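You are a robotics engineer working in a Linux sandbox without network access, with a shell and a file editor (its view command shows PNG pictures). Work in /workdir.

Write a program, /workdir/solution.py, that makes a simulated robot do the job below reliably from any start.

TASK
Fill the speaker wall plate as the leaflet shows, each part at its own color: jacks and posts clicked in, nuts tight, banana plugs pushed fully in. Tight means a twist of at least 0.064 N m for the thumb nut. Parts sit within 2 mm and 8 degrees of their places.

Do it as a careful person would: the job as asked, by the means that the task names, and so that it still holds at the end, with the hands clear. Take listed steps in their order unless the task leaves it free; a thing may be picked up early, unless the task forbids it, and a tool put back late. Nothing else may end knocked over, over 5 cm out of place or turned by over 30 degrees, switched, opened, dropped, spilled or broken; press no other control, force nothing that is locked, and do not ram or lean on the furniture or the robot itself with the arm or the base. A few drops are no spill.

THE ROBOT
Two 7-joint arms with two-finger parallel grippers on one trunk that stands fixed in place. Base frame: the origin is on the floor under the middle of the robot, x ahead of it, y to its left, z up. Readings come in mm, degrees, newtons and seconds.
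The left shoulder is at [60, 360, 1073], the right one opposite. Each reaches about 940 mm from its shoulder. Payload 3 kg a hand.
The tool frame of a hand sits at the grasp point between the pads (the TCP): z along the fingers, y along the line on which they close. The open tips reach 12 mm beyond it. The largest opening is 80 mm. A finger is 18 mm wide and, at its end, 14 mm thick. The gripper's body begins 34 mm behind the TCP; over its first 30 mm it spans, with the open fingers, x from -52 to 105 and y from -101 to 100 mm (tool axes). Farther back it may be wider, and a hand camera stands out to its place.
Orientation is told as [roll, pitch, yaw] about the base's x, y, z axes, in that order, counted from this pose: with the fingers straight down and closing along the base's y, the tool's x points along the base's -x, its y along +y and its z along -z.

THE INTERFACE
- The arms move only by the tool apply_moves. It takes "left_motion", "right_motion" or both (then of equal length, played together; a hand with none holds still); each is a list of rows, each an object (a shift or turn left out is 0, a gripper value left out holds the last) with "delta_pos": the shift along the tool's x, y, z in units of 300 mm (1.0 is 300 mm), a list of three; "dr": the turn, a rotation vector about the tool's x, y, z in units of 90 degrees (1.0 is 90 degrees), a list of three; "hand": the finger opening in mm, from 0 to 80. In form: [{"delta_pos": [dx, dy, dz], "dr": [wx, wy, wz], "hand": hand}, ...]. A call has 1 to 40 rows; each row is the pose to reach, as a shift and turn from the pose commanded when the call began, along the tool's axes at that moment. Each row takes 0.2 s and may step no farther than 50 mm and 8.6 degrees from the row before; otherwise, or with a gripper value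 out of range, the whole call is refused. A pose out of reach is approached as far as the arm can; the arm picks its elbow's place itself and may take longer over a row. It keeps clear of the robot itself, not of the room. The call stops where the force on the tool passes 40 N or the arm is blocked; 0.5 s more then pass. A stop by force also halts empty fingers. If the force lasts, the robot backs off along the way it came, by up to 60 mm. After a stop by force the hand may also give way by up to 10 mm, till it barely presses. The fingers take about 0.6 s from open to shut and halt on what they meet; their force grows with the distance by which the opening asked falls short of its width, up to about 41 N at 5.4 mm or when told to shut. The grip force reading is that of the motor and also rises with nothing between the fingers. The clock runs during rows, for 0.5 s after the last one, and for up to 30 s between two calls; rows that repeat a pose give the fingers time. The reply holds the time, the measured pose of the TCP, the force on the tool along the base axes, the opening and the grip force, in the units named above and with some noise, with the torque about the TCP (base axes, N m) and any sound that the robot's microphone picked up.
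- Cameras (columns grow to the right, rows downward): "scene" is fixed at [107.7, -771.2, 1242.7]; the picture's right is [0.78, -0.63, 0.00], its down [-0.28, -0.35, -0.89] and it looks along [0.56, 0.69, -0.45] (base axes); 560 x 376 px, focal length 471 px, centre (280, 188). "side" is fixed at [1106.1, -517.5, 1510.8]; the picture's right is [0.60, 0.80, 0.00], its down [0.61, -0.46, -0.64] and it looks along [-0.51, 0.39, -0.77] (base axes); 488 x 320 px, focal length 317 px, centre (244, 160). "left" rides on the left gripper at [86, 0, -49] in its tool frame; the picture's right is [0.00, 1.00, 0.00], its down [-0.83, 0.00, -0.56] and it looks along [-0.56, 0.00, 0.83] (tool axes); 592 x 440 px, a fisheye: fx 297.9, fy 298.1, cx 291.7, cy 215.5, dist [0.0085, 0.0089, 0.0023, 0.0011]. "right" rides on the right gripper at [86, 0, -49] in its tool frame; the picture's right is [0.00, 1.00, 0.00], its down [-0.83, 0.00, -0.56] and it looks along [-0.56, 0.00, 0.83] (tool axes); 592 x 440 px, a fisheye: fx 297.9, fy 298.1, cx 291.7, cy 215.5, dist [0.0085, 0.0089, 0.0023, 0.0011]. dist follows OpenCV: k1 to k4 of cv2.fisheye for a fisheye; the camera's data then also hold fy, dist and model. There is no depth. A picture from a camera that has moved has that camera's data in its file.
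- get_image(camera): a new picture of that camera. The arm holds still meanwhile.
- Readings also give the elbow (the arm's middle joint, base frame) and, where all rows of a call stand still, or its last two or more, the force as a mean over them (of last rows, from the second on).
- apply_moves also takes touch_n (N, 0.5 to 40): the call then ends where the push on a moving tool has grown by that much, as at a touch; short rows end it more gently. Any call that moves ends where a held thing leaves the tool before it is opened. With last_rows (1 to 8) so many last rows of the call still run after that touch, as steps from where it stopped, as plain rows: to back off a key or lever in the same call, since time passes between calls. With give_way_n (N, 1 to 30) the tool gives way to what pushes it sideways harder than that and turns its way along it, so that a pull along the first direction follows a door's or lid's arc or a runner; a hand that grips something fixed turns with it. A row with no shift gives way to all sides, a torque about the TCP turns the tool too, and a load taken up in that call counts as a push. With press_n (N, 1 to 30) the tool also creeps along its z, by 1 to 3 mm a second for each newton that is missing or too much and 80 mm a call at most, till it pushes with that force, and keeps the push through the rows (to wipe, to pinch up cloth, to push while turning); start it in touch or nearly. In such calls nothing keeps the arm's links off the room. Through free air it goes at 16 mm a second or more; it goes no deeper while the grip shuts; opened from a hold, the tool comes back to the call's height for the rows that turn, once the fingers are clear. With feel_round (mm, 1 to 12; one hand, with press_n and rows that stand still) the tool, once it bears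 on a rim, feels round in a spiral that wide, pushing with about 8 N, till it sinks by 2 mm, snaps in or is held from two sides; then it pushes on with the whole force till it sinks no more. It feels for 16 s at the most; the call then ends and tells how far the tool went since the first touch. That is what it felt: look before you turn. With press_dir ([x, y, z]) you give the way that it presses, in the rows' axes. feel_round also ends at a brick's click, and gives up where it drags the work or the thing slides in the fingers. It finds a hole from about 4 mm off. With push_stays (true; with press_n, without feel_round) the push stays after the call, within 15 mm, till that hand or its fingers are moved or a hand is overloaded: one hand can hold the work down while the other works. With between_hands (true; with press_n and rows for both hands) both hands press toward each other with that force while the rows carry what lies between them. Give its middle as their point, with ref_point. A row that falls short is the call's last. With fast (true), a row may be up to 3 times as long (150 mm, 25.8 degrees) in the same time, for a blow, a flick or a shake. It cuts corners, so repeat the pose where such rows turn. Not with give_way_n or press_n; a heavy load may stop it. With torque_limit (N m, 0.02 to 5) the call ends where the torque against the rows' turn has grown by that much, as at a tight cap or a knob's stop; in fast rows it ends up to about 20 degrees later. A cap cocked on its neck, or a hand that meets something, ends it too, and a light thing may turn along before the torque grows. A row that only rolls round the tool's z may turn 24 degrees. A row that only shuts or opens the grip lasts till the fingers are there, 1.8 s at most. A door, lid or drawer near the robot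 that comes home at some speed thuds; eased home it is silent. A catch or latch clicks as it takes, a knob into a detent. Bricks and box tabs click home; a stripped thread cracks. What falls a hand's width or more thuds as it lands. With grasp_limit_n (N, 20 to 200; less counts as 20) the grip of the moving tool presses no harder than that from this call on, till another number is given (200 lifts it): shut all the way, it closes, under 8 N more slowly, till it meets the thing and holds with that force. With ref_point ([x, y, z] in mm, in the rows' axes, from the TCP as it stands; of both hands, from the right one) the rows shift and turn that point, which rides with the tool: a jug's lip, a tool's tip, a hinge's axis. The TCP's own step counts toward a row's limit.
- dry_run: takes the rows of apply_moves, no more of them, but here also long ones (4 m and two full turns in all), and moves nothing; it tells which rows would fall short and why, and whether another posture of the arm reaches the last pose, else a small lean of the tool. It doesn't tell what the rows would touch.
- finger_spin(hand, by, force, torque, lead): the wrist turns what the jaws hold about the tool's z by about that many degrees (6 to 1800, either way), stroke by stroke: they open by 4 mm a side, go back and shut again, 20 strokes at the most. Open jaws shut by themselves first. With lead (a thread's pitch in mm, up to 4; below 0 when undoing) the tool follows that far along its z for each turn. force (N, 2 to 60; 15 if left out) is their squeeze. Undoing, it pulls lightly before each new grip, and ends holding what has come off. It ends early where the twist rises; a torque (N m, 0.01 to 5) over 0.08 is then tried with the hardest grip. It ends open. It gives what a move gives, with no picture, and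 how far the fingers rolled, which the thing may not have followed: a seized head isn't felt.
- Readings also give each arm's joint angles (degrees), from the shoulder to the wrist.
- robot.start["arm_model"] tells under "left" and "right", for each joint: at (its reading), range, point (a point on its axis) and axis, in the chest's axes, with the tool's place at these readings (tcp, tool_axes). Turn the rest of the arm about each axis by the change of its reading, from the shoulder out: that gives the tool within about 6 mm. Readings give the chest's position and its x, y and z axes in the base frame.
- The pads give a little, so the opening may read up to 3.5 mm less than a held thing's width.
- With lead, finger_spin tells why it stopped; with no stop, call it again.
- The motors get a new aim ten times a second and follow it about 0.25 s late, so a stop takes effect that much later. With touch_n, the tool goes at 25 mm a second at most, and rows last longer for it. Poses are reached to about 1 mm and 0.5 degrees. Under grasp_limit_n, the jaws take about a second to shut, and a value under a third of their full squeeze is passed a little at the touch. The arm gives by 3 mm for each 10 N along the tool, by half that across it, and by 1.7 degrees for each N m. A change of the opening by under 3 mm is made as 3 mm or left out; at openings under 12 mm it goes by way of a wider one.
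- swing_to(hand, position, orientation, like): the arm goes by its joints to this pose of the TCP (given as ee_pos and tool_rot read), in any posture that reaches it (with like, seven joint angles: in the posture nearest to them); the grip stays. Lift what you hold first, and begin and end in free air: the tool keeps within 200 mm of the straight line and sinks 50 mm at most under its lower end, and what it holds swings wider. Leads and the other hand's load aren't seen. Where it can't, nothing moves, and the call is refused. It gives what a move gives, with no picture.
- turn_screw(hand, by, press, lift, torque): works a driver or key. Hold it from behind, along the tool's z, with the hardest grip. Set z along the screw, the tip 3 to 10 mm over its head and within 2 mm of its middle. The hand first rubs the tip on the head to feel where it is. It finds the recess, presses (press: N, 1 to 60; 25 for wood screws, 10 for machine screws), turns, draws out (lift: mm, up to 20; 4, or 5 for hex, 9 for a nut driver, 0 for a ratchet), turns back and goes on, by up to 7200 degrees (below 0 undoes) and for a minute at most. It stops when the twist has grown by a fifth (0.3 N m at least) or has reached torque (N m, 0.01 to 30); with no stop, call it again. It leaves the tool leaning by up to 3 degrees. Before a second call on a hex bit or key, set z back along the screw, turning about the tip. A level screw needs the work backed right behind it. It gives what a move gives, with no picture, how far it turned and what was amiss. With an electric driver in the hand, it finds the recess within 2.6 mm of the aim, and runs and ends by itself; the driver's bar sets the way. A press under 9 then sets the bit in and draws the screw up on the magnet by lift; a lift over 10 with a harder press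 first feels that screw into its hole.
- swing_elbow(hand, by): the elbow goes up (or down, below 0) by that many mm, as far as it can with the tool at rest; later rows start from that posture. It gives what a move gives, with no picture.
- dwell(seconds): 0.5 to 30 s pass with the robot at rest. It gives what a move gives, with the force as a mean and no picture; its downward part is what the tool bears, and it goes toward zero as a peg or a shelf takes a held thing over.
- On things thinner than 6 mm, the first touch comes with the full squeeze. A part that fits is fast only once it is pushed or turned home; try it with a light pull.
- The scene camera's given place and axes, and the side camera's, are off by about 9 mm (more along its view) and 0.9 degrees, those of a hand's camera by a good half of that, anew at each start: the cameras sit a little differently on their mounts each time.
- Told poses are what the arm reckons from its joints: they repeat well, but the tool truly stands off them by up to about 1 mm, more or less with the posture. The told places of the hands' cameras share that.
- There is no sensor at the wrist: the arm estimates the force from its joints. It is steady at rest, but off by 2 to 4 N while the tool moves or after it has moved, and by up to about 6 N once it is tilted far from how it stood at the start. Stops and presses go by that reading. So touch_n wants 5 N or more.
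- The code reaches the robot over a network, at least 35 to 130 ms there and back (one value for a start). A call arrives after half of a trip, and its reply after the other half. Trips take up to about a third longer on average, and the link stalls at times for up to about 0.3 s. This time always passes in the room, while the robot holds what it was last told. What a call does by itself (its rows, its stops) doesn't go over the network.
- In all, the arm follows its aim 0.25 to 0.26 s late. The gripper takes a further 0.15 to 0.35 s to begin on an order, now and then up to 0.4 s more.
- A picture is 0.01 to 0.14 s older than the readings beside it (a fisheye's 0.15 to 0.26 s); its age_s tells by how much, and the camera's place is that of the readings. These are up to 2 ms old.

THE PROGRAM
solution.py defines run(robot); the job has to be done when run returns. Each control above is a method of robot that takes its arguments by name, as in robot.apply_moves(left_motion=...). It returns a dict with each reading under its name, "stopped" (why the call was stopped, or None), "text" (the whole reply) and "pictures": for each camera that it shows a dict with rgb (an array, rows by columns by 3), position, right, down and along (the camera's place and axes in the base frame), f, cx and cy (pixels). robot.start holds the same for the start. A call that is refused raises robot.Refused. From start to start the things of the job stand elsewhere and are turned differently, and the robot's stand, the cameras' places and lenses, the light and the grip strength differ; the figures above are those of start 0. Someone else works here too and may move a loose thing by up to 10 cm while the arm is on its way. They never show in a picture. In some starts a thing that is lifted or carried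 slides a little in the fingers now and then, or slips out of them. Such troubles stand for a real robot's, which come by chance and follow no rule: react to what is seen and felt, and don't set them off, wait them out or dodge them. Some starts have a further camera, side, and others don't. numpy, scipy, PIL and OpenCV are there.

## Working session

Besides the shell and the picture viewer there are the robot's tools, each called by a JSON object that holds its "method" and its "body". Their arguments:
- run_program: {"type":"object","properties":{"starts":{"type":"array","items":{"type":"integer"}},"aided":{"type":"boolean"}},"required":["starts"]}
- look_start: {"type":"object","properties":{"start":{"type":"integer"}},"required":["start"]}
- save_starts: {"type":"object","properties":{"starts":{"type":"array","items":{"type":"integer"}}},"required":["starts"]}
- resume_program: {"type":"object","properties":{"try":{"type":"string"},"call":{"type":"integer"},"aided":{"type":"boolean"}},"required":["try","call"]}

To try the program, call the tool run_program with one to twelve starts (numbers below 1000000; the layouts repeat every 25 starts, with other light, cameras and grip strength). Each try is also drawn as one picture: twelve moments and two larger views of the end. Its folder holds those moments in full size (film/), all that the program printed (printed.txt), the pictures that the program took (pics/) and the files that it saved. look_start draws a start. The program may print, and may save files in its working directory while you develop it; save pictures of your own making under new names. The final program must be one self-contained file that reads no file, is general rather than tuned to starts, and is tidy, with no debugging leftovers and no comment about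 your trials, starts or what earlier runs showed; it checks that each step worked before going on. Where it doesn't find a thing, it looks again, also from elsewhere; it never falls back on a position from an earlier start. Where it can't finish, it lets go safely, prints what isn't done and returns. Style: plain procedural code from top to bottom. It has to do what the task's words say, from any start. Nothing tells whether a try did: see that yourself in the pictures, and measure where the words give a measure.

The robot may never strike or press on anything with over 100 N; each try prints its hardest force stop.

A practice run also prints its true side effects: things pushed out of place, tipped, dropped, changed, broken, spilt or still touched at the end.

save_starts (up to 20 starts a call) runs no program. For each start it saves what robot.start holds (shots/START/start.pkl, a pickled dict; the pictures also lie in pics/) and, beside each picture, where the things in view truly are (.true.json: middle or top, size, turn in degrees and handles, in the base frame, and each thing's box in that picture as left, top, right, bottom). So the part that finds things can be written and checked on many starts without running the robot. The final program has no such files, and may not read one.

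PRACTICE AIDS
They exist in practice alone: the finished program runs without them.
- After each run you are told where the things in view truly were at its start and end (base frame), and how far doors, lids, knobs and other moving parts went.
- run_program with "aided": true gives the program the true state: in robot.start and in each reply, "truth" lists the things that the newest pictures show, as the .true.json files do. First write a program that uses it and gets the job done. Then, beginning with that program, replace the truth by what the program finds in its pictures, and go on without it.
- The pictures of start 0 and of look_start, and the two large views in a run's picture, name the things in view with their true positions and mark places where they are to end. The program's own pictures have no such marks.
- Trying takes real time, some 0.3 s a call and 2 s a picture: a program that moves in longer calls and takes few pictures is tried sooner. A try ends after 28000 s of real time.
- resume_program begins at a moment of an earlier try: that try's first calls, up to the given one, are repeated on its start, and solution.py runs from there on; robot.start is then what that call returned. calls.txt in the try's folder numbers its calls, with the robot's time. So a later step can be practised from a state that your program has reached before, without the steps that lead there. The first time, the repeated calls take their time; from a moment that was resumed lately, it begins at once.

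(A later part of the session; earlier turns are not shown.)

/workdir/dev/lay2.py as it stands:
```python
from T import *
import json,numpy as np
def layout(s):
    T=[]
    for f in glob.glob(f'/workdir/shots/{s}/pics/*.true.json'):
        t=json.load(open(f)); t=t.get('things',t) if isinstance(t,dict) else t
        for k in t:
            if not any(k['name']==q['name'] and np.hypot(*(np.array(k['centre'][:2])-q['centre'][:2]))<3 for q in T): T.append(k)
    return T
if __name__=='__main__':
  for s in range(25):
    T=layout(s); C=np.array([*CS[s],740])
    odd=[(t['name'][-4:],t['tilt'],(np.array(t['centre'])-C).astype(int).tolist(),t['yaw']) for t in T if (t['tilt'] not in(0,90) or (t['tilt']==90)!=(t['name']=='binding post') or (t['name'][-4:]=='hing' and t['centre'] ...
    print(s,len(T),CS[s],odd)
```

```bash
cd /workdir; cat src/50_arms.py src/55_survey.py
```

```text
# ------------------------------------------------------------------ moving the arms

CRUISE = 180  # the tool point's height over the table on its way
LONGEST_STRETCH = 709
WIDEST_TWIST = 156
STIFFNESS = 2.0  # N for each mm that the aim lies beyond a blocked tool


class Setback(Exception):
    """A step did not work out. The message tells what was seen or felt."""


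def take_readings(job, reply):
    job.sounds += re.findall("snap|pop", reply["text"].partition("heard")[2])
    for arm in job.arms:
        if arm.name + "_ee_pos" in reply:
            arm.p = np.array(reply[arm.name + "_ee_pos"], float)
            arm.R = Rotation.from_euler("xyz", reply[arm.name + "_tool_rot"], degrees=True).as_matrix() @ DOWN
            arm.opening = reply[arm.name + "_opening"]
            arm.torque = np.array(reply[arm.name + "_torque"], float)
    job.reply = reply if "clock" in reply and "left_ee_pos" in reply else job.reply  #D


def call(job, control, **arguments):
    reply = getattr(job.robot, control)(**arguments)
    job.calls += 1  #D
    take_readings(job, reply)
    return reply


def attitude(arm, p, R):
    """The tool's lean from the vertical, its yaw, and how much of that yaw the wrist has to twist."""
    lean = unit(np.cross(-Z, R[:, 2])) * angle_between(-Z, R[:, 2])
    bearing = heading(p - WRIST * R[:, 2] - arm.shoulder)
    twist = wrap(heading(-turn(-lean) @ R[:, 0]) - bearing)
    return lean, bearing + twist, twist


def oriented(yaw, lean=(0, 0, 0)):
    return turn(lean) @ turn(yaw * Z) @ DOWN


def stretch(arm, p, R):
    """How far the arm is stretched out in this pose."""
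    wrist = p - WRIST * R[:, 2] - arm.shoulder
    along = wrist @ R[:, 2]
    return math.hypot(norm(wrist - along * R[:, 2]) - 88, along)


def strain(arm, p, R):
    """How awkward the pose, and the way down to it, is for the arm; infinite beyond its reach."""
    longest = max(stretch(arm, p, R), stretch(arm, p + 140 * Z, R))
    twist = abs(attitude(arm, p, R)[2])
    if longest > LONGEST_STRETCH or twist > WIDEST_TWIST:
        return math.inf
    return 0.12 * max(0, longest - 680) + 0.01 * twist + 0.05 * max(0, twist - 110) + 0.5 * max(0, twist - 145)


def glide(arm, start, end, step=45.0):
    """Poses from start to end, turning the way round that the wrist can."""
    (lean, yaw, _), (last_lean, last_yaw, _) = attitude(arm, *start), attitude(arm, *end)
    count = math.ceil(max(norm(end[0] - start[0]) / step, (norm(last_lean - lean) + abs(last_yaw - yaw)) / 8, 0.1))
    return [(start[0] + (end[0] - start[0]) * t, oriented(yaw + (last_yaw - yaw) * t, lean + (last_lean - lean) * t))
            for t in np.arange(1, count + 1) / count]


def rows_for(arm, path, opening=None):
    p0, R0 = arm.aim
    rows, last = [], np.zeros(3)
    for p, R in path:
        spin = turn_of(R0.T @ R)
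        last = spin * (1 - 360 / norm(spin)) if norm(spin - last) > 180 else spin
        rows.append({"delta_pos": ((p - p0) @ R0 / 300).tolist(), "dr": (last / 90).tolist()})
        if opening is not None:
            rows[-1]["hand"] = float(np.clip(opening, 0, 80))
    return rows


def play(job, arm, path, opening=None, **limits):
    """Sends the tool through the poses. Tells whether it was stopped on the way."""
    for first in range(0, len(path), 28):
        piece = path[first:first + 28]
        reply = call(job, "apply_moves", **{arm.name + "_motion": rows_for(arm, piece, opening)}, **limits)
        note_move(job, arm, piece, opening, limits)  #D
        arm.parked = False
        if reply["stopped"] or "press_n" in limits or "out of reach" in reply["text"]:
            nearest = min([arm.aim, *piece], key=lambda pose: norm(pose[0] - arm.p))[1]
            arm.aim = arm.p, nearest if norm(turn_of(nearest @ arm.R.T)) < 1.2 else arm.R
            return True
        arm.aim = piece[-1]
    return False


def fly(job, arm, corners, opening=None, step=45.0):
    """Moves the tool through free air by way of the corners, and checks that it arrives."""
    path = []
    for start, end in zip([arm.aim, *corners], corners):
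        if norm(end[0] - start[0]) > 0.5 or norm(turn_of(end[1] @ start[1].T)) > 0.5 or end is corners[-1]:
            path += glide(arm, start, end, step) + [end]
    stopped = play(job, arm, path, opening)
    p, R = arm.aim
    off, askew = arm.p - p, turn_of(arm.R @ R.T)
    arrived = not stopped and norm(off) < 5 and norm(askew) < 2.5
    trust = 0.5 if arrived else 1
    arm.aim = p + trust * off, turn(trust * askew) @ R
    if not arrived:
        check_hold(arm)
        raise Setback(f"the {arm.name} arm did not get to {np.round(corners[-1][0])}")


def route(job, arm, p, R):
    """The corners of a way to the pose that leads over everything and keeps in front of the leaflet."""
    def raised(point):
        return point + max(0, job.kit.p[2] + CRUISE - point[2]) * Z

    def in_front(point):
        return raised(point) - max(0, (point - job.kit.p) @ job.kit.R[:, 0] - 120) * job.kit.R[:, 0]

    p0, R0 = arm.aim
    if norm(level(p - p0)) < 25 and norm(turn_of(R @ R0.T)) < 30:
        return [(p, R)]
    return [(raised(p0), R0), (in_front(p0), R0), (in_front(p), R), (raised(p), R), (p, R)]


def travel(job, arm, p, R, opening=None):
    fly(job, arm, route(job, arm, p, R), opening)


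def can_travel(job, arm, p, R):
    corners = route(job, arm, p, R)
    path = [pose for start, end in zip([arm.aim, *corners], corners) for pose in glide(arm, start, end, 200)[::-4][::-1]]
    reply = job.robot.dry_run(**{arm.name + "_motion": rows_for(arm, path)})
    job.calls += 1  #D
    if "would fall short" in reply["text"]: note(job, "dry", reply["text"][:300])  #D
    return "would fall short" not in reply["text"]


def home_in(job, arm, p, R):
    """Brings the tool to a pose close by, and corrects what the joints' friction leaves."""
    for higher in (1.5, 1, 0.5, 0):
        fly(job, arm, [(p + higher * Z, R)], step=20)
        if norm(level(arm.p - p)) < 0.4:
            break


def shift(job, arm, offset, step=20.0, opening=None, **limits):
    """Moves the tool by an offset. Tells whether it was stopped."""
    p, R = arm.aim
    return play(job, arm, glide(arm, arm.aim, (p + offset, R), step), opening, **limits)


def grip(job, arm, opening, force=200):
    play(job, arm, [arm.aim], opening, grasp_limit_n=force)


def giving(arm, p, R, depth):
    """The aim that makes a tool which is blocked at p, R push straight down, depth times the arm's stiffness."""
    outward = unit(level(p - arm.shoulder))
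    return p - depth * (Z + 0.3 * outward), turn(0.05 * depth * np.cross(Z, outward)) @ R


def push(job, arm, way, force):
    """Pushes straight down with this force on something that may yield by way, then lets up."""
    p, R = arm.aim
    full = force / STIFFNESS
    path = [giving(arm, p - max(0, depth - full) * Z, R, min(depth, full))
            for depth in np.arange(1.5, way + full + 1.5, 1.5)]
    if not play(job, arm, path + path[-1:], touch_n=force + 4):
        play(job, arm, glide(arm, arm.aim, (arm.p, R), 5))
    arm.aim = arm.aim[0], arm.aim[1]


def park(job, arm):
    if not arm.parked:
        side = np.sign(arm.shoulder[1])
        travel(job, arm, np.array([380, 490 * side, job.kit.p[2] + 260]), oriented(0))
        arm.parked = True


def other(job, arm):
    return next(each for each in job.arms if each is not arm)


def check_hold(arm):
    if arm.held and arm.opening < arm.held.least:
        kind, arm.held = arm.held.kind, None
        raise Setback(f"the {kind} is no longer between the fingers")


# ------------------------------------------------------------------ looking over the bench

# Places for the tool, in the kit's frame: x, y, height and the wrist's twist.
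PLATE_STATIONS = [(0, 0, 190, 0), (10, 0, 170, 70), (10, 0, 170, -70), (25, 0, 125, 0)]
BENCH_STATIONS = {
    "right": [(-130, -20, 150, 0), (-130, -190, 150, 0), (-130, -350, 150, 0), (-10, -350, 150, 0),
              (-10, -190, 150, 0), (100, -190, 160, -30), (100, -340, 160, 20), (110, -20, 160, -20)],
    "left": [(-130, 140, 150, 0), (-130, 300, 150, 0), (-20, 310, 150, 0), (-10, 170, 150, 0),
             (100, 130, 160, 30), (110, 300, 160, 0), (115, 230, 190, 40)],
}
BENCH = np.array([[-300, -435], [290, 400]])


def hand_body(arm):
    return body(hand_shape(arm.opening), arm.p, arm.R)


def look(job, arm):
    picture = call(job, "get_image", camera=arm.name)["pictures"][arm.name]
    view = tint(view_of(picture, arm.correction), arm.light)
    view.arm, view.screens = arm, [hand_body(each) for each in job.arms if each is arm or not each.parked]
    note_view(job, arm, picture, view)  #D
    return view


def visit(job, arm, station, opening=0):
    """Takes the arm as near to a station as it gets without strain."""
    p = job.kit.p + job.kit.R @ station[:3]
    R = oriented(heading(p - arm.shoulder) + station[3])
    while stretch(arm, p, R) > 695:
        p = p - 5 * unit(level(p - arm.shoulder))
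    park(job, other(job, arm))
    fly(job, arm, [(p, R)] if arm.aim[0][2] > job.kit.p[2] + 115 else route(job, arm, p, R), opening)


def find_plate(job):
    """Finds the plate roughly: in the first pictures, else with the hands' cameras from other places."""
    patterns = {yaw: plate_pattern(yaw, 3) for yaw in range(-24, 25, 6)}
    views = [view_of(picture) for picture in job.robot.start["pictures"].values()]
    left, right = job.arms
    for arm, x, y in ((right, 450, -250), (left, 450, 250), (right, 600, -150), (left, 600, 150), (None, 0, 0)):
        score, p, yaw = max((match_plate(view, 600 * X, 450, range(680, 801, 12), patterns, 3) for view in views),
                            key=lambda match: match[0])
        note(job, "plate", score, p, yaw)  #D
        if score > 0.55:
            job.kit = body(FIXTURES, p, turn(yaw * Z))
            return
        if arm:
            fly(job, arm, [(np.array([x, y, 1080.0]), oriented(0))], 0)
            views = [look(job, arm)]
    raise Setback("the plate is not to be seen")


def sight_plate(job, view):
    """The pose of the plate's marks in a close view, or None."""
    yaw = heading(job.kit.R[:, 0])
    patterns = {yaw + off: plate_pattern(yaw + off, 1.5) for off in (-4, 0, 4)}
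    score, p, yaw = match_plate(view, job.kit.p, 75 if job.table is None else 24,
                                job.kit.p[2] + np.arange(-42, 43, 6) * (1 if job.table is None else 0.3), patterns, 1.5)
    if score < 0.4:
        return None
    marks = fit_marks(view, body([], p, turn(yaw * Z)), screens=job.fitted)
    note(job, "sight", score, marks.match, marks.p)  #D
    return marks if marks.match > 0.55 else None


def feel_table(job, arm):
    """The table's height, from a touch on the plate between two of its holes."""
    p = job.kit.p + job.kit.R @ [0, -52, PLATE_TOP + TIP]
    travel(job, arm, p + 16 * Z, job.kit.R @ DOWN, 0)
    if not shift(job, arm, -30 * Z, 1.5, touch_n=6):
        raise Setback("the fingers did not meet the plate")
    height = arm.p[2] - TIP - PLATE_TOP
    shift(job, arm, 30 * Z)
    return height


def read_colours(views, kit):
    """Which colour goes into which hole, by the marks printed beside the holes."""
    def shade(points):
        points = kit.p + (points + PLATE_TOP * Z) @ kit.R.T
        rgb = [sample(view.rgb, project(view, points[None]))[0][in_sight(view, points)] / view.arm.light[:3]
               for view in views]
        return chroma(np.vstack(rgb)).mean(0)

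    ring = 13.1 * np.array([turn(angle * Z) @ X for angle in range(0, 360, 10)])
    redness = [shade(ring + [x, y, 0]) @ [1, -0.5, -0.5] for x, y in POST_HOLES]
    shades = [shade(np.array([[x + dx, y + dy, 0] for dx in (-4, 0, 4) for dy in (-16, 16)])) for x, y in JACK_HOLES]
    hues = {GREEN: [-1, 1.6, -0.6], PURPLE: [0.4, -1.5, 1.1], BLUE: [-1.4, 0, 1.4]}
    jacks = max(itertools.permutations(hues), key=lambda order: sum(s @ hues[c] for s, c in zip(shades, order)))
    return jacks, [RED if red > np.median(redness) else BLACK for red in redness]


def measure_plate(job):
    """Looks at the plate from all sides with both hands, to place it and to correct their cameras."""
    sightings = []
    for arm in job.arms[::-1]:
        for station in PLATE_STATIONS:
            if station is PLATE_STATIONS[-1] and job.table is None and sightings:
                job.table = feel_table(job, arm)
            visit(job, arm, station)
            view = look(job, arm)
            marks = sight_plate(job, view)
            if marks:
                sightings.append((arm.name, view, marks))
                job.kit, corrections = calibrate(sightings, job.table)
        views = [corrected(view, corrections[name]) for name, view, _ in sightings if name == arm.name]
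        if len(views) < 2 or job.table is None:
            raise Setback(f"the {arm.name} camera did not make out the plate")
        arm.light = np.median([balance(view, job.kit) for view in views], 0)
    for arm in job.arms:
        arm.correction = corrections[arm.name]
        note(job, "calibrated", arm.name, job.kit.p, heading(job.kit.R[:, 0]), arm.correction, arm.light)  #D
    return [tint(corrected(view, view.arm.correction), view.arm.light) for _, view, _ in sightings]


def scenery(job, without=None, near=None):
    """Everything on the table, or of the parts only those near a place."""
    parts = [part for part in job.fitted + job.loose
             if part is not without and (near is None or norm(part.p - near) < 110)]
    return [body(FIXTURES + MARKS + OPENINGS + RACK_HOLES + RACK_TOPS, job.kit.p, job.kit.R), *job.bulky, *parts]


def wanted(job):
    return sorted({(goal.kind, goal.colour) for goal in job.goals})


def survey(job, views=()):
    """Looks over the whole bench, each time from other places, and lists the loose parts anew."""
    views = list(views)
    aside = job.chance.uniform(-1, 1, 4) * [20, 45, 10, 35] - [20, 0, 0, 0] if job.surveys else np.zeros(4)
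    for arm in job.arms:
        for station in BENCH_STATIONS[arm.name] + ([] if views[:1] and not job.surveys else PLATE_STATIONS[1:2]):
            visit(job, arm, station + aside)
            views.append(look(job, arm))
    job.edges, job.bulky = surroundings(views, job.kit)
    wider = 100 if job.surveys else 0
    low, high = np.maximum(job.edges[0] - 5, BENCH[0] - wider), np.minimum(job.edges[1] + 5, BENCH[1])
    job.loose = []
    job.loose = detect(views, job.kit, scenery(job), low, high, wanted(job))
    job.surveys += 1
    note_parts(job, "survey", job.loose)  #D


def find_again(job, part, views):
    """The part as close views show it. If it is not where it was, the list of loose parts is put right."""
    middle = ((middle_of(part) - job.kit.p) @ job.kit.R)[:2]
    job.loose = [each for each in job.loose if each is not part]
    for half, kinds in ((16, [(part.kind, part.colour)]), (125, wanted(job))):
        found = [each for each in detect(views, job.kit, scenery(job, near=part.p), middle - half, middle + half, kinds)
                 if each.share + each.match > 0.65
                 and all(distance_to(known, middle_of(each)[None])[0] > 4 for known in job.loose + job.fitted)]
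        note_parts(job, "again", found)  #D
        job.loose += found
        if found and half < 20:
            return found[0]
    raise Setback(f"the {part.kind} is not where it was")
```

```bash
cd /workdir; cat src/60_plan.py
```

```text
# ------------------------------------------------------------------ planning grasps

STEEPEST_FIT = 21  # how far the tool may lean while it puts a part in


def pad_reach(R, direction):
    """How far the pads of a tool so turned reach beyond the tool point in this direction."""
    x, _, z = direction @ R
    return PAD * abs(x) + max(TIP * z, -6.5 * z)


def holds(part, floor, racked):
    """The ways to take hold of a part from above: the style, how ill it suits the part, and the tool's pose.

    By the "top", it can be put in or stood up. By the "foot", it can be handed over. Held "anyhow",
    it can only be laid down elsewhere.
    """
    kind, axis = KINDS[part.kind], part.R[:, 2]
    standing = abs(axis[2]) > 0.9
    facing = heading(part.R[:, 0] if standing and (part.kind == "jack" or axis[2] ** 2 > 0.99) else axis)
    rolls = (0, -10, 10) if standing and part.kind != "jack" and not racked else (0,)
    for swing, lean, roll in itertools.product(range(0, 360, 15 if standing else 10), range(-40, 41, 8), rolls):
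        R = turn((facing + swing) * Z) @ turn(lean * Y) @ turn(roll * X) @ DOWN
        closing = np.abs(R[:, 1] @ part.R)
        across = math.degrees(math.acos(min(1, max(closing[:2]) if part.kind == "jack" else norm(closing[:2]))))
        slant = angle_between(-R[:, 2], axis)
        lowest = floor + 2.2 + pad_reach(R, -Z) + 0.5 * abs(roll)
        if slant < 45 and across < (6 if part.kind == "jack" else 18):
            p = part.p + axis * (kind.neck + pad_reach(R, -axis))
            yield "top", across, p + max(0, lowest - p[2]) * Z, R
        elif slant > 78 and across < 7 and R[:, 0] @ axis < 0.1:
            p = part.p + axis * (kind.waist - pad_reach(R, axis))
            yield "foot", across, p + max(0, lowest - p[2]) * Z, R
        if not standing:
            for aside, higher in itertools.product((0, -5, 5), (0, 5, 9.8) if part.kind == "jack" else (0,)):
                p = level(middle_of(part) + aside * unit(level(R[:, 0]))) + (lowest + higher) * Z
                yield "anyhow", min(across, 90 - across) + abs(aside) + higher, p, R


def between_pads(part, p, R):
    """The tool point that centres the fingers on the part, its width there, and the width to pass over."""
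    x, y, z = ((part.skin @ part.R.T + part.p - p) @ R).T
    gripped = (np.abs(x) < PAD - 0.5) & (z < TIP - 2)
    if gripped.sum() < 12:
        return None
    middle = (y[gripped].max() + y[gripped].min()) / 2
    passed = (np.abs(x) < PAD + 1.5) & (z < TIP + 0.9)
    return p + middle * R[:, 1], np.ptp(y[gripped]), 2 * np.abs(y[passed] - middle).max()


def placings(arm, held, p, R, yaws):
    """The tool's poses that bring the held part to p, R or turned by one of the yaws; the easiest first."""
    options = []
    for yaw in yaws:
        tool = turn(yaw * Z) @ R @ held.R.T
        options.append(Record(p=p - tool @ held.p, R=tool, cost=strain(arm, p - tool @ held.p, tool)))
    return sorted((option for option in options if option.cost < math.inf), key=lambda option: option.cost)


def seatings(job, arm, held, seat):
    return placings(arm, held, seat, job.kit.R, (0, 180) if held.kind == "jack" else range(0, 360, 20))


def seat_of(job, goal):
    return job.kit.p + job.kit.R @ [*goal.hole, PLATE_TOP + KINDS[goal.kind].seat]


def open_goals(job, part):
    return [goal for goal in job.goals if (goal.kind, goal.colour) == (part.kind, part.colour)]


def fitting_cost(job, arm, held):
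    """How hard it is for the arm to put the part, held so, into one of its holes."""
    return min((option.cost for goal in open_goals(job, held)
                for option in seatings(job, arm, held, seat_of(job, goal))[:1]), default=math.inf)


def in_hand(part, p, R, wide=False):
    """The part's pose in the tool's frame once the pads have squared it. A wide jack is held across its long side."""
    held = relative(part, p, R)
    axis = unit(held.R[:, 2] * [1, 0, 1])
    return placed(held, held.p * [1, 0, 1], axes_from(Y if wide else np.cross(Y, axis), axis))


def sequel(job, arm, part, style, p, R, known):
    """What can follow on this hold: "fit", "hand over" or "move", and how much work that is."""
    kind = KINDS[part.kind]
    if style == "top":
        wide = part.kind == "jack" and abs(R[:, 1] @ part.R[:, 0]) > 0.7
        held = in_hand(part, p, R, wide)
        slant = angle_between(-Z, held.R[:, 2])
        key = arm.name, wide, round(held.R[0, 2], 1)
        if key not in known:
            known[key] = fitting_cost(job, arm, held) if slant < STEEPEST_FIT else math.inf
        if known[key] < math.inf:
            return "fit", known[key] + 0.45 * slant + wide
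        return "move", 25 + 0.1 * slant if 0 in kind.tilts else math.inf
    if style == "foot":
        taker = other(job, arm)
        if taker.name not in known:
            known[taker.name] = fitting_cost(job, taker, placed(part, (kind.neck + TIP) * Z, DOWN))
        if known[taker.name] < math.inf:
            return "hand over", 10 + known[taker.name]
    return "move", 32


def options_for(job, part, arms):
    """The holds on a part that the arms can reach, each with its cost if nothing is in the way."""
    under = ground(job.kit, middle_of(part))
    on_kit = part.p[2] - overhang(part.solids, part.R[2]) > job.kit.p[2] + under - 3
    known = {}
    for style, skew, p, R in holds(part, job.kit.p[2] + under * on_kit, is_racked(job.kit, part)):
        for arm in arms:
            cost = strain(arm, p, R)
            if cost < math.inf:
                then, work = sequel(job, arm, part, style, p, R, known)
                cost += work + 0.5 * skew + 0.1 * angle_between(-Z, R[:, 2]) + job.doubt * job.chance.random()
                cost += 200 * max(0, 0.8 - part.share - part.match) + 0.01 * norm(turn_of(R @ arm.R.T))
                yield Record(arm=arm, part=part, style=style, then=then, p=p, R=R, cost=cost, opening=None)


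def with_room(job, option):
    """The option with the opening that suits the room around the part, and the cost of a tight fit; or None."""
    centred = between_pads(option.part, option.p, option.R)
    if not centred or centred[2] > 70:
        return None
    p, width, passed = centred
    things = [job.kit] + [part for part in job.fitted + job.loose if part is not option.part]
    fits = []
    for margin, cost in ((2, 6), (3.5, 2), (6, 0)):
        room = clearance(p, option.R, passed + 2 * margin, things, job.kit.p[2])
        if room < 0:
            break
        fits.append((cost + 2.5 * max(0, 2.5 - room), passed + 2 * margin))
    if not fits:
        return None
    cost, opening = min(fits)
    room = min(clearance(p + higher * Z, option.R, opening, job.bulky, 0) for higher in (0, 50, 140))
    if room < -14:
        return None
    cost += option.cost + 0.5 * max(0, 8 - room) + 4 * max(0, -room)
    return Record(**{**vars(option), "p": p, "width": width, "opening": opening, "cost": cost, "room": room})


def plan_pick(job, parts, arms):
    """The easiest way for one of the arms to take one of the parts, or None."""
    options = [option for part in parts for option in options_for(job, part, arms) if option.cost < math.inf]
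    queue = [(option.cost, number, option) for number, option in enumerate(options)]
    heapq.heapify(queue)
    while queue:
        _, number, option = heapq.heappop(queue)
        if option.opening is None:
            option = with_room(job, option)
            if option:
                heapq.heappush(queue, (option.cost, number, option))
        elif can_travel(job, option.arm, option.p, option.R):
            return option
    return None


def free_spots(job):
    """Places on the bare table in front of the kit that both arms reach; the roomiest first."""
    grid = level_grid(job.kit.p + job.kit.R @ [-140, 30, 0], 60, 240, 12, job.kit.R).reshape(-1, 3)
    local = (grid - job.kit.p) @ job.kit.R
    room = np.min([distance_to(thing, grid + 5 * Z) for thing in scenery(job)]
                  + [local[:, 0] - job.edges[0][0] - 10], 0)
    reach = np.array([max(stretch(arm, point, DOWN) for arm in job.arms) for point in grid])
    merit = np.minimum(room, 60) - 0.5 * np.maximum(reach - 670, 0) - 0.01 * reach
    return grid[np.argsort(-merit - job.doubt * job.chance.random(len(grid)))]
```

```bash
cd /workdir; cat src/20_sight.py src/30_plate.py
```

```text
# ------------------------------------------------------------------ cameras

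def view_of(picture, correction=np.zeros(6)):
    """A picture with its camera's pose, corrected by a shift and a turn in the camera's axes."""
    axes = np.stack([picture["right"], picture["down"], picture["along"]], 1).astype(float)
    view = Record(rgb=np.ascontiguousarray(picture["rgb"]), dist=picture.get("dist"),
                  focal=np.array([picture["f"], picture.get("fy", picture["f"])]),
                  centre=np.array([picture["cx"], picture["cy"]]) - 0.5,
                  told=(np.array(picture["position"], float), Rotation.from_matrix(axes).as_matrix()),
                  screens=[], tints=None)
    view.smooth = cv2.GaussianBlur(np.sqrt(view.rgb.astype(np.float32) * 255 + 500), (0, 0), 0.6)
    return corrected(view, correction)


def corrected(view, correction):
    eye, axes = view.told
    return Record(**{**vars(view), "eye": eye + axes @ correction[:3], "axes": axes @ turn(correction[3:])})


def project(view, points):
    x, y, z = np.moveaxis((points - view.eye) @ view.axes, -1, 0)
    if view.dist is None:
        scale = 1 / np.maximum(z, 1e-3)
    else:
        r = np.hypot(x, y) + 1e-9
        angle = np.arctan2(r, z)
        scale = angle * np.polyval([*view.dist[::-1], 1], angle * angle) / r
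    return np.stack([x * scale, y * scale], -1) * view.focal + view.centre


def sample(image, pixels, how=cv2.INTER_LINEAR):
    """The image's values at a grid of pixel positions."""
    return cv2.remap(image, pixels.astype(np.float32), None, how)


def trace(eye, rays, thing, shrink=0.0):
    """For each ray: at what multiple of its length it first meets the thing, and on which colour."""
    eye, rays = (eye - thing.p) @ thing.R, thing.R.T @ rays.T + 1e-9
    depth, colour = np.full(rays.shape[1], np.inf), np.zeros(rays.shape[1], int)
    flat = rays[0] ** 2 + rays[1] ** 2
    for solid in thing.solids:
        start, half = eye - solid.centre, solid.half - shrink
        if half[2] <= 0:
            continue
        middle, span = -start[:, None] / rays, half[:, None] / np.abs(rays)
        if solid.round:
            closest = -(start[0] * rays[0] + start[1] * rays[1]) / flat
            square = closest ** 2 - (start[0] ** 2 + start[1] ** 2 - half[0] ** 2) / flat
            middle[:2], span[:2] = closest, np.sign(square) * np.sqrt(np.abs(square))
        enter, leave = (middle - span).max(0), (middle + span).min(0)
        hit = (enter < leave) & (enter > 0) & (enter < depth)
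        depth[hit], colour[hit] = enter[hit], solid.colour
    return depth, colour


def in_sight(view, points, screens=()):
    """Which points the view shows: inside its picture, and behind neither a hand nor the screens."""
    flat = points.reshape(-1, 3)
    pixels, size = project(view, flat), np.array(view.rgb.shape[1::-1])
    seen = ((pixels > 4) & (pixels < size - 5)).all(1)
    if view.dist is not None:
        seen &= norm(pixels - view.centre, axis=1) < 0.525 * size[0]
    for screen in [*view.screens, *screens]:
        seen[seen] = trace(view.eye, flat[seen] - view.eye, screen, 0.15)[0] > 1
    return seen.reshape(points.shape[:-1])


def level_grid(centre, half_x, half_y, cell, R=EYE):
    """Points on a level plane: rows run along x, columns along y."""
    xs, ys = (np.arange(-round(half / cell), round(half / cell) + 1) * cell for half in (half_x, half_y))
    return centre + xs[:, None, None] * R[:, 0] + ys[None, :, None] * R[:, 1]


# ------------------------------------------------------------------ colours

def ramp(values, none, full):
    return np.clip((values - none) / (full - none), 0, 1)


def chroma(rgb):
    logs = np.log(rgb + 12)
    return logs - logs.mean(-1, keepdims=True)


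def balance(view, kit):
    """What white and the table look like to this camera, from a view of the plate."""
    def median(points, screens):
        return np.median(sample(view.rgb, project(view, points))[in_sight(view, points, screens)], 0)

    white = median(level_grid(kit.p + PLATE_TOP * Z, 50, 78, 4, kit.R), [])
    table = median(level_grid(kit.p, 130, 180, 6, kit.R), [body(FIXTURES, kit.p, kit.R)])
    return np.r_[white / white.mean(), chroma(table * white.mean() / white)]


def tint(view, light):
    """Gives the view a map for each colour: how well each pixel shows it, from 0 to 1."""
    rgb = (cv2.GaussianBlur(view.rgb.astype(np.float32), (0, 0), 0.7) / light[:3]).astype(np.float32)
    hue, rich, bright = cv2.split(cv2.cvtColor(rgb + 5, cv2.COLOR_RGB2HSV))

    def shade(middle, width, least):
        return ramp(np.abs(wrap(hue - middle)), width + 9, width) * ramp(rich, least - 0.12, least) * ramp(bright, 16, 32)

    maps = np.zeros((TABLE + 1, *hue.shape), np.float32)
    table_hue = cv2.cvtColor(np.exp(light[None, None, 3:]).astype(np.float32), cv2.COLOR_RGB2HSV)[0, 0]
    maps[BLUE] = shade(219, 14, 0.57 if abs(table_hue[0] - 219) > 30 else max(0.5, table_hue[1] + 0.24))
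    maps[TABLE] = ramp(norm(chroma(rgb) - light[3:], axis=2), 0.22, 0.12) * ramp(bright, 22, 42) * (1 - maps[BLUE])
    maps[RED] = shade(2, 12, 0.5)
    maps[GREEN] = shade(135, 28, 0.38)
    maps[PURPLE] = shade(268, 20, 0.4)
    maps[GOLD] = shade(43, 15, 0.33) * ramp(bright, 25, 55)
    maps[WOOD] = shade(40, 12, 0.18) * ramp(rich + bright / 1100, 0.8, 0.68)
    maps[LIT_WOOD] = maps[WOOD] * ramp(bright, 70, 110)
    maps[WHITE] = ramp(rich, 0.24, 0.14) * ramp(bright, 70, 130)
    maps[SHINE] = np.maximum(maps[GOLD], ramp(rich, 0.5, 0.3) * ramp(rgb[..., 0], 200, 235))
    coloured = maps[[TABLE, RED, GREEN, PURPLE, BLUE]].max(0)
    maps[BLACK] = ramp(bright, 120, 80) * (1 - np.maximum(coloured, maps[GOLD] * ramp(bright, 45, 80)))
    maps[HOLE] = ramp(bright, 150, 80) * (1 - maps[[GREEN, PURPLE, BLUE]].max(0))
    maps[INK] = ramp(rgb.min(2), 250, 60)
    view.tints = maps
    return view


# ------------------------------------------------------------------ fitting shapes to edges

def outline(thing, eye, spacing=1.5):
    """Points on the thing's edges and contours as seen from the eye, with their tangents."""
    eye = (eye - thing.p) @ thing.R
    points, tangents = [], []

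    def line(middle, axis, half):
        count = int(min(2 * half / spacing, 16))
        steps = (np.arange(count) - (count - 1) / 2) * 1.8 * half / max(count, 1)
        points.append(middle + steps[:, None] * EYE[axis])
        tangents.append(np.tile(EYE[axis], (count, 1)))

    for solid in thing.solids:
        centre, half = solid.centre, solid.half
        levels = (1, -1) if half[2] > 0.1 else (1,)
        if solid.round:
            count = int(np.clip(2 * np.pi * half[0] / spacing, 10, 32))
            angles = np.arange(count) * 2 * np.pi / count
            spokes = np.stack([np.cos(angles), np.sin(angles), 0 * angles], 1)
            for side in levels:
                points.append(centre + half[0] * spokes + side * half[2] * Z)
                tangents.append(np.cross(Z, spokes))
            away = level(eye - centre)
            aside = math.degrees(math.acos(min(1, half[0] / (norm(away) + 1e-9))))
            for side in (1, -1):
                line(centre + half[0] * turn(side * aside * Z) @ unit(away), 2, half[2])
        else:
            for i in (1, -1):
                for j in levels:
                    line(centre + half * [0, i, j], 0, half[0])
                    line(centre + half * [i, 0, j], 1, half[1])
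                    line(centre + half * [i, j, 0], 2, half[2])
    return np.vstack(points), np.vstack(tangents)


def find_edges(view, thing, reach, screens=()):
    """Searches the picture across each visible edge of the thing, up to reach pixels either way.

    Gives the edge points in the thing's frame, the pixels found for them, the directions
    across the edges, and how clear each edge is (0 to 1).
    """
    local, tangents = outline(thing, view.eye)
    points, tangents = local @ thing.R.T + thing.p, tangents @ thing.R.T
    seen = in_sight(view, points, [thing, *screens])
    local, points, tangents = local[seen], points[seen], tangents[seen]
    if not len(points):
        return local, np.zeros((0, 2)), np.zeros((0, 2)), np.zeros(0)
    rays = points - view.eye
    aside = 0.2 * unit(np.cross(tangents, rays))
    before, after = (trace(view.eye, rays + side * aside, thing)[1] for side in (-1, 1))
    pixels = project(view, points)
    along = unit(project(view, points + 0.1 * tangents) - pixels)
    across = project(view, points + aside) - pixels
    across = unit(across - along * (across * along).sum(1, keepdims=True))

    steps = np.arange(-reach - 2, reach + 2.01, 0.25)
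    lines = pixels[:, None] + steps[:, None] * across[:, None]
    rows = np.arange(len(lines))
    slope = norm(4 * ndimage.gaussian_filter1d(sample(view.smooth, lines, cv2.INTER_CUBIC), 2, 1, 1), axis=2)
    tints = np.stack([sample(tint, lines) for tint in view.tints])
    change = 12 * ndimage.gaussian_filter1d(tints[after, rows] - tints[before, rows], 4, 1, 1)
    fitting = np.where((before == after)[:, None], 0.3, np.clip(change, 0, 1))
    merit = np.minimum(slope / 25, 1.5) * fitting * np.exp(-0.5 * (steps / reach) ** 2)
    peak = np.zeros(slope.shape, bool)
    peak[:, 4:-4] = ((slope >= np.roll(slope, 1, 1)) & (slope > np.roll(slope, -1, 1)))[:, 4:-4]
    best = np.clip((merit * peak).argmax(1), 1, len(steps) - 2)
    left, top, right = (slope[rows, best + i] for i in (-1, 0, 1))
    offset = steps[best] + 0.125 * np.clip((left - right) / (left - 2 * top + right - 1e-9), -1, 1)
    return local, pixels + offset[:, None] * across, across, np.minimum(3 * (merit * peak)[rows, best], 1)


def edge_errors(view, p, R, edges):
    local, pixels, across, clearness = edges
    return ((project(view, local @ R.T + p) - pixels) * across).sum(1) * clearness


def settle(thing, views, spread, reaches=(4, 3, 2, 1.5), screens=(), frame=EYE):
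    """The thing, moved until its edges lie on those in the views.

    spread tells how far it may plausibly shift along, and turn about, the frame's axes.
    The result's match is the share of its edges that were found where they belong.
    """
    spread = np.array(spread, float)

    def moved(x):
        step = x * spread
        return thing.p + frame @ step[:3], turn(frame @ step[3:]) @ thing.R

    def errors(x):
        p, R = moved(x)
        return np.concatenate([edge_errors(view, p, R, found) for view, found in zip(views, edges)])

    def softened(x):
        e = errors(x) / (0.3 * reach)
        return np.r_[1.5 * x, np.sign(e) * np.sqrt(np.log1p(e * e))]

    x = np.zeros(6)
    for reach in reaches:
        edges = [find_edges(view, body(thing.solids, *moved(x)), reach, screens) for view in views]
        x = least_squares(softened, x, max_nfev=8).x
    clearness = np.concatenate([found[3] for found in edges])
    close = np.abs(errors(x)) < 0.8 * clearness
    p, R = moved(x)
    return Record(**{**vars(thing), "p": p, "R": R, "match": (clearness * close).sum() / max(len(close), 20)})


# ------------------------------------------------------------------ finding the plate

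def plate_pattern(yaw, cell):
    """The plate and its cradle as seen from straight above, in rough colours."""
    kit = body(PLATE + CRADLE + MARKS + OPENINGS, np.zeros(3), turn(yaw * Z))
    fine = level_grid(PLATE_TOP * Z, 60, 90, cell / 3)
    colours = trace(1e5 * Z, fine.reshape(-1, 3) - 1e5 * Z, kit)[1].reshape(fine.shape[:2])
    shades = np.full(TABLE + 1, 0.3, np.float32)
    shades[[WHITE, WOOD, HOLE]] = 1.0, 0.55, 0.1
    return cv2.blur(shades[colours], (3, 3))[::3, ::3]


def match_plate(view, centre, half, heights, patterns, cell):
    """The best place for the plate in one view: its score, the kit's origin and its yaw."""
    pale = cv2.GaussianBlur(view.rgb.min(2).astype(np.float32), (0, 0), 0.7)
    best = (0.0, None, None)
    for height in heights:
        grid = level_grid(level(centre) + (height + PLATE_TOP) * Z, half + 60, half + 90, cell)
        above = sample(pale, project(view, grid))
        above += 8 * (np.indices(above.shape).sum(0) % 2)  # keeps blank areas from matching
        for yaw, pattern in patterns.items():
            scores = cv2.matchTemplate(above, pattern, cv2.TM_CCOEFF_NORMED)
            row, column = np.unravel_index(scores.argmax(), scores.shape)
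            if scores[row, column] > best[0]:
                middle = grid[row + pattern.shape[0] // 2, column + pattern.shape[1] // 2]
                best = (scores[row, column], middle - PLATE_TOP * Z, yaw)
    return best


def fit_marks(view, kit, reaches=(4, 3, 2, 1.5), spread=(9, 9, 9, 3, 3, 3), screens=()):
    """The kit's pose as the printed marks on the plate give it in one view."""
    marks = body(MARKS + [box(PLATE_TOP - 0.1, PLATE_TOP, 500, 500, WHITE)], kit.p, kit.R)
    return settle(marks, [view], spread, reaches, screens)


def calibrate(sightings, table_height=None):
    """The kit's pose and each hand camera's correction that best explain all sightings of the marks.

    A sighting is a hand, its view and the marks' pose in that view.
    """
    hands = sorted({hand for hand, _, _ in sightings})
    edges = [find_edges(view, marks, 1.5) for _, view, marks in sightings]
    first = sightings[0][2]
    mount = np.array([4, 4, 7, 0.4, 0.4, 0.4])
    wobble = np.array([0.4, 0.4, 0.4, 0.06, 0.06, 0.06])

    def unpack(x):
        corrections = dict(zip(hands, x[4:4 + 6 * len(hands)].reshape(-1, 6) * mount))
        p = first.p + x[:3] if table_height is None else level(first.p + x[:3]) + table_height * Z
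        return (p, turn((heading(first.R[:, 0]) + x[3]) * Z), corrections,
                x[4 + 6 * len(hands):].reshape(-1, 6) * wobble)

    def errors(x):
        p, R, corrections, wobbles = unpack(x)
        return np.concatenate([x[4:]] + [
            1.5 * edge_errors(corrected(view, corrections[hand] + off), p, R, found)
            for (hand, view, _), found, off in zip(sightings, edges, wobbles)])

    x = least_squares(errors, np.zeros(4 + 6 * len(hands) + 6 * len(sightings)), loss="soft_l1", f_scale=2).x
    p, R, corrections, _ = unpack(x)
    return body(FIXTURES, p, R), corrections
```

```bash
cd /workdir; cat src/40_parts.py; cat dev/T.py; cat dev/t18.py; cat dev/t19.py
```

```text
# ------------------------------------------------------------------ finding the parts

LEAFLET_WIDTH, LEAFLET_LEAN = 405, 27
LOOK_ALIKES = {GOLD: [WOOD, LIT_WOOD], SHINE: [WOOD, LIT_WOOD, WHITE], WHITE: [WHITE], BLACK: [HOLE, INK], HOLE: [HOLE]}


def ground(kit, points):
    """The height of the kit's top surface over the table, at each point."""
    local = (points - kit.p) @ kit.R
    height = np.zeros(points.shape[:-1])
    for solid in FIXTURES:
        over = (np.abs(local - solid.centre) < solid.half)[..., :2].all(-1)
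        height = np.maximum(height, over * (solid.centre[2] + solid.half[2]))
    return height


def evidence(view, grid, scenery):
    """For each colour, how much the view speaks for it and against the scenery at the grid's points.

    Also gives how much it could speak for it at most, and how deep the scenery lies along the rays to it.
    """
    rays = grid.reshape(-1, 3) - view.eye
    depth, behind = np.full(len(rays), np.inf), np.full(len(rays), TABLE)
    for thing in scenery:
        reached, colour = trace(view.eye, rays, thing)
        behind, depth = np.where(reached < depth, colour, behind), np.minimum(depth, reached)
    depth, behind = depth.reshape(grid.shape[:2]), behind.reshape(1, *grid.shape[:2])
    pixels = project(view, grid)
    tints = np.stack([sample(tint, pixels) for tint in view.tints])
    seen = in_sight(view, grid) & (depth > 1)
    telling = np.ones(tints.shape, np.float32) * seen
    for colour, alike in LOOK_ALIKES.items():
        telling[colour] *= np.where(np.isin(behind[0], alike), 0.3, 1)
    return (tints - np.maximum(np.take_along_axis(tints, behind, 0), 0.3 * (1 - tints))) * seen, telling, depth


def table_map(views, grid, screens):
    """Where some view shows bare table at the grid's points, how white the rest is, and what is seen at all."""
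    bare, white, count = 0, 0, 0
    for view in views:
        pixels = project(view, grid)
        seen = in_sight(view, grid, screens) & (unit(view.eye - grid)[..., 2] > 0.4)
        bare = np.maximum(bare, cv2.blur(sample(view.tints[TABLE], pixels) * seen, (2, 2)))
        white, count = white + sample(view.tints[WHITE], pixels) * seen, count + seen
    return bare > 0.6, white / np.maximum(count, 1), count > 0


def largest(mask):
    labels, count = ndimage.label(mask)
    return labels == 1 + np.bincount(labels.ravel(), minlength=2)[1:].argmax()


def find_leaflet(grid, bare, white, kit):
    """The leaflet as a slab that leans back from its foot, the long straight front of a white area."""
    sheet = ~bare & (white > 0.5) & ((grid - kit.p) @ kit.R[:, 0] > 75)
    fronts = grid[1:][sheet[1:] & ndimage.binary_dilation(bare, iterations=1)[:-1] & ~sheet[:-1]]
    best = fronts[:0]
    for yaw in np.arange(-25, 25.1, 1.0) if len(fronts) else []:
        depth = fronts @ turn(yaw * Z) @ kit.R[:, 0]
        near = np.abs(depth - depth[:, None]) < 3.5
        row = fronts[near[near.sum(1).argmax()]]
        best = row if len(row) > len(best) else best
    if len(best) < 30:
        return []
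    along = np.linalg.svd(best - best.mean(0))[2][0]
    along *= np.sign(along @ kit.R[:, 1])
    ends = np.sort((best - best.mean(0)) @ along)[[1, -2]]
    half = max(np.ptp(ends), 2 * LEAFLET_WIDTH - np.ptp(ends)) / 2 + 8
    R = axes_from(np.cross(along, Z), Z) @ turn(LEAFLET_LEAN * Y)
    return [body([box(-10, 285, 60, half, WHITE, 58)], best.mean(0) + along * ends.mean(), R)]


def surroundings(views, kit):
    """The table's extent in the kit's frame, and everything bulky that stands on it."""
    cell = 4
    grid = level_grid(kit.p + kit.R @ [60, -40, 0], 380, 520, cell, kit.R)
    bare, white, _ = table_map(views, grid, [kit])
    bulky = find_leaflet(grid, bare, white, kit)
    bare, _, seen = table_map(views, grid, [kit, *bulky])
    top = (grid[largest(ndimage.binary_opening(bare, iterations=2))] - kit.p) @ kit.R
    low, high = np.percentile(top[:, :2], [0.1, 99.9], axis=0)
    local = ((grid - kit.p) @ kit.R)[..., :2]
    taken = seen & ~bare & ((local > low + cell) & (local < high - cell)).all(-1)
    labels, count = ndimage.label(ndimage.binary_opening(taken, np.ones((8, 8))))
    for label in range(1, count + 1):
        patch = ndimage.binary_dilation(labels == label, iterations=3, mask=taken)
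        (x, y), sides, yaw = cv2.minAreaRect(local[patch].astype(np.float32))
        height = 45 if max(sides) < 120 else 110
        bulky.append(body([box(0, height, sides[0] / 2 + cell, sides[1] / 2 + cell)],
                          kit.p + kit.R @ [x, y, 0], kit.R @ turn(yaw * Z)))
    return (low, high), bulky


def likely_places(views, kit, scenery, region, colours):
    """Places in the region (a level grid) where the views agree on a spot of one of the colours."""
    grid = region + (ground(kit, region)[..., None] + 10) * Z
    total, count = 0, 0.1
    for view in views:
        maps, telling, _ = evidence(view, grid, scenery)
        weight = np.minimum((250 * unit(view.eye - grid)[..., 2] / norm(grid - view.eye, axis=2)) ** 4, 2)
        total, count = total + maps * weight, count + telling[OTHER] * weight
    cell = norm(region[0, 0] - region[0, 1])
    for colour in colours:
        mean = np.maximum(total[colour] / count, 0)
        wide = ndimage.gaussian_filter(mean, 16 / cell)
        spots = ndimage.gaussian_filter(mean, 3.5 / cell) - wide
        peaks = (spots == ndimage.maximum_filter(spots, int(24 / cell))) & (spots > 0.16) & (spots > 1.3 * wide)
        for row, column in sorted(np.argwhere(peaks), key=lambda at: -spots[tuple(at)])[:30]:
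            yield colour, grid[row, column]


def resting_poses(kind, colour, place, kit):
    """The ways in which a part can rest with its middle at this place."""
    poses = []
    for tilt in KINDS[kind].tilts:
        yaws = range(0, 360, 15) if tilt % 180 else range(0, 90, 15) if kind == "jack" else [0]
        for yaw in yaws:
            part = part_at(kind, colour, place, turn(yaw * Z) @ turn(tilt * Y))
            height = kit.p[2] + ground(kit, place) + overhang(part.solids, part.R[2])
            poses.append(placed(part, level(2 * place - middle_of(part)) + height * Z, part.R))
    return poses


def rack_places(kit, kind):
    return [kit.p + kit.R @ [*slot, KINDS[kind].in_rack] for slot in SLOTS.get(kind, [])]


def is_racked(kit, part):
    return part.R[2, 2] > 0.9 and any(norm(part.p - p) < 5 for p in rack_places(kit, part.kind))


def correlate(image, mask):
    return cv2.matchTemplate(image.astype(np.float32), mask.astype(np.float32), cv2.TM_CCORR)


def weigh(guesses, views, kit, scenery, reach):
    """The guesses, each shifted sideways by up to reach to where the views support it best; the best first.

    A guess's support is the area that speaks for it, its share how much of each main colour is there.
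    """
    cell = 1.5
    margin = round(reach / cell)
    middle = np.mean([middle_of(guess) for guess in guesses], 0)
    middle[2] = max(middle[2], kit.p[2] + ground(kit, middle) + 8)
    grid = level_grid(middle, 33 + margin * cell, 33 + margin * cell, cell)
    inner = np.s_[margin:len(grid) - margin, margin:len(grid) - margin]
    sights = [evidence(view, grid, scenery) for view in views]
    weighed = []
    for guess in guesses:
        found, area, spill = {}, {}, 0
        for view, (maps, telling, behind) in zip(views, sights):
            depth, colours = (a.reshape(grid[inner].shape[:2]) for a in
                              trace(view.eye, grid[inner].reshape(-1, 3) - view.eye, guess))
            slant = unit(view.eye - guess.p)[2] * cell ** 2
            for colour in {solid.colour for solid in guess.solids}:
                mask = slant * ((colours == colour) & (depth < behind[inner]))
                found[colour] = found.get(colour, 0) + correlate(maps[colour], mask)
                area[colour] = area.get(colour, 0) + (mask * telling[colour][inner]).sum()
            halo = slant * (cv2.dilate(np.uint8(colours > 0), np.ones((7, 7))) > (colours > 0))
            spill = spill + correlate(np.maximum(maps[guess.colour], 0), halo)
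        support = sum(found.values()) - 0.5 * spill
        at = np.unravel_index(support.argmax(), support.shape)
        whole = sum(area.values()) + 1e-6
        shifted = placed(guess, guess.p + cell * np.array([at[0] - margin, at[1] - margin, 0]), guess.R)
        shifted.support = support[at] / len(views)
        shifted.share = min([support[at] / whole] + [0.25 + found[c][at] / area[c] for c in area if area[c] > 0.2 * whole])
        weighed.append(shifted)
    return sorted(weighed, key=lambda guess: -guess.support)


def closest_views(views, place, scenery, count=3):
    seeing = [view for view in views if in_sight(view, place + 6 * np.array([X, -X, Y, -Y]), scenery).all()]
    return sorted(seeing, key=lambda view: norm(view.eye - place) / unit(view.eye - place)[2])[:count]


def refine(part, views, kit, scenery):
    """The part with its pose fitted to its edges. Unless it leans on the kit, it rests as it was guessed to."""
    if is_racked(kit, part):
        return settle(part, views, (2, 2, 0.4, 1, 1, 3), screens=scenery)
    sway = 2 if part.kind == "jack" and abs(part.R[2, 2]) < 0.9 else 0.4
    part = settle(part, views, (3, 3, 0.2, sway, sway, 8), screens=scenery)
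    if distance_to(kit, part.skin @ part.R.T + part.p).min() < -1:
        part = settle(part, views, (2, 2, 1, 6, 6, 4), screens=scenery)
    return part


def decide(guesses, views, kit, scenery):
    """Of the best guesses that differ in their axes, the one that colours and edges together bear out."""
    rivals = []
    for guess in guesses:
        if guess.support > 0.7 * guesses[0].support and len(rivals) < 5 and all(
                angle_between(guess.R[:, 2], rival.R[:, 2]) > 50 for rival in rivals):
            rivals.append(guess)
    rivals = weigh([refine(rival, views, kit, scenery) for rival in rivals], views, kit, scenery, 0)

    def merit(part):
        unsteady = part.R[2, 2] < -0.9 or (part.kind in ("bushing", "nut") and part.R[2, 2] < 0.9)
        return part.match + part.support / rivals[0].support - 0.08 * unsteady

    decide.rivals = [(merit(r), r) for r in rivals]  #D
    return max(rivals, key=merit)


def detect(views, kit, scenery, low, high, wanted):
    """The loose parts that the views show between two corners, given in the kit's frame.

    wanted holds the pairs of kind and colour to look for.
    """
    def inside(place):
        local = ((place - kit.p) @ kit.R)[:2]
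        return ((local > low) & (local < high)).all()

    region = level_grid(kit.p + kit.R @ [*(low + high) / 2, 0], *(high - low) / 2 + 8, 2.5, kit.R)
    colours = {colour for _, colour in wanted} | ({SHINE} if any(kind == "nut" for kind, _ in wanted) else set())
    options = [([part_at(kind, colour, p, kit.R)], 1.5) for kind, colour in wanted
               for p in rack_places(kit, kind) if inside(p)]
    options += [(resting_poses(kind, colour, place, kit), 9)
                for spot, place in likely_places(views, kit, scenery, region, colours) if inside(place)
                for kind, colour in wanted if colour == spot or (kind, spot) == ("nut", SHINE)]
    candidates = []
    for poses, reach in options:
        near = closest_views(views, middle_of(poses[0]) + 6 * Z, scenery)
        if near:
            candidates.append((weigh(poses, near, kit, scenery, reach), near))
    parts = []
    for guesses, near in sorted(candidates, key=lambda pair: -pair[0][0].support * max(pair[0][0].share, 0)):
        best = guesses[0]
        if best.share > (0.2 if is_racked(kit, best) else 0.3) and inside(middle_of(best)) and all(
                distance_to(part, middle_of(best)[None])[0] > 4 for part in parts):
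            parts.append(decide(guesses, near, kit, scenery))
            parts[-1].rivals = decide.rivals  #D
    detect.guesses = [(g[0], near) for g, near in candidates]  #D
    return parts
import sys,pickle,time,glob; sys.path.insert(0,'/workdir/dev')
from sv2 import CS
from cam import save
def load(*names):
    g=sys._getframe(1).f_globals
    for f in sorted(glob.glob('/workdir/src/*.py')):
        if not names or any(f.split('/')[-1].startswith(n) for n in names): exec(compile(open(f).read(),f,'exec'),g)
    g['np'].set_printoptions(precision=2,suppress=True,linewidth=200)
S12=(0,3,5,8,9,11,13,15,17,18,20,21)
def shots(s): return pickle.load(open(f'/workdir/runs/020_start{s}/shots.pkl','rb'))
def truth(s): return pickle.load(open(f'/workdir/runs/020_start{s}/start.pkl','rb'))['truth']
def sheet(ims,w,f='/workdir/v/a.png'):
    import numpy as np
    ims=list(ims)
    while len(ims)%w: ims.append(ims[0]*0)
    save(f,np.vstack([np.hstack(ims[i:i+w]) for i in range(0,len(ims),w)]))
from T import *
from lay2 import layout
load()
import os
det={}
for f in 'ab': det.update(pickle.load(open(f'det{f}.pkl','rb')))
def mkjob(s):
    C=np.array([*CS[s],740.]); kit=body(FIXTURES,C,EYE)
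    arms=[Record(name=n,shoulder=np.array([60,y,1073.])) for n,y in(('left',360),('right',-360))]
    goals=[Record(kind='jack',colour=c,hole=h) for c,h in zip((PURPLE,BLUE,GREEN),JACK_HOLES)]+[Record(kind=k,colour=WHITE if k=='bushing' else RED if h[0]>0 else BLACK,hole=h) for k in list(KINDS)[1:] for h in POST_HOLES]
    job=Record(kit=kit,arms=arms,goals=goals,fitted=[],loose=[],doubt=0,chance=np.random.default_rng(0),edges=(np.array([-232,-600]),np.array([400,364])))
    job.bulky=[body([box(-10,285,60,214,WHITE,58)],C+[165,0,0],turn(27*Y)),body([box(0,150,150,56)],C+[10,-502,0],EYE)]
    if s in det:
        job.bulky=det[s][2]; job.loose=[part_at('jack',p.colour,p.p,p.R) for p in det[s][3] if p.kind=='jack']
    for t in layout(s):
        k={'binding post':'post','thumb nut':'nut','insulating bushing':'bushing','banana plug':'plug'}[t['name']]
        R=turn((t['yaw']+YAW)*Z)@turn(t['tilt']*Y); c=np.array(t['centre'],float)
        p=part_at(k,WHITE if k=='bushing' else RED,c-R[:,2]*{'post':.5,'nut':8.6,'bushing':.8,'plug':6.5}[k],R)
        if t['tilt']==90: p.p[2]=748.5
        job.loose.append(p)
    return job
YAW=180
if __name__=='__main__':
  for s in (0,8,13):
    for t in layout(s):
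        if t['tilt']==90:
            p=min(det[s][3],key=lambda p:norm(p.p-t['centre'])); print(t['yaw'],round(heading(p.R[:,2])),end=' | ')
from t18 import *
import t18
from collections import Counter
t18.can_travel=lambda *a:True
cnt=Counter()
for s in map(int,sys.argv[1].split(',')) if len(sys.argv)>1 else range(25):
    job=mkjob(s); t0=time.time(); o=[]
    for a in job.arms: a.R=DOWN
    for p in job.loose: p.share=p.match=1
    for k in KINDS:
      while any(p.kind==k for p in job.loose):
        parts=[p for p in job.loose if p.kind==k]
        pl=plan_pick(job,parts,job.arms)
        if pl is None:
            o+=[f'{k}{(middle_of(p)-job.kit.p).astype(int)[:2]}@{heading(p.R[:,2]):.0f} NONE' for p in parts]; job.loose=[p for p in job.loose if p.kind!=k]; continue
        part=pl.part; c=(middle_of(part)-job.kit.p).astype(int); job.loose=[p for p in job.loose if p is not part]
        room=clearance(pl.p,pl.R,pl.opening,[job.kit]+job.loose,740)
        cnt[part.kind,pl.then]+=1
        sk=math.degrees(math.asin(min(1,abs(pl.R[:,1]@part.R[:,2]))))
        if (pl.then=='move' and (15<sk<75 or pl.cost>45)) or pl.room<0 or (pl.then=='fit' and pl.cost>10): o.append(f"{part.kind}{c[0]},{c[1]} {pl.arm.name[0]} {pl.then[:4]}/{pl.style[:3]} sk{sk:.0f} lean{angle_between(-Z,pl.R[:,2]):.0f} tw{attitude(pl.arm,pl.p,pl.R)[2]:.0f} room{room:.1f}/{pl.room:.0f} o{pl.opening:.0f}/{pl.width:.0f}")
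    print(s,'%.0fs'%(time.time()-t0),' | '.join(o),flush=True)
print(cnt)
```

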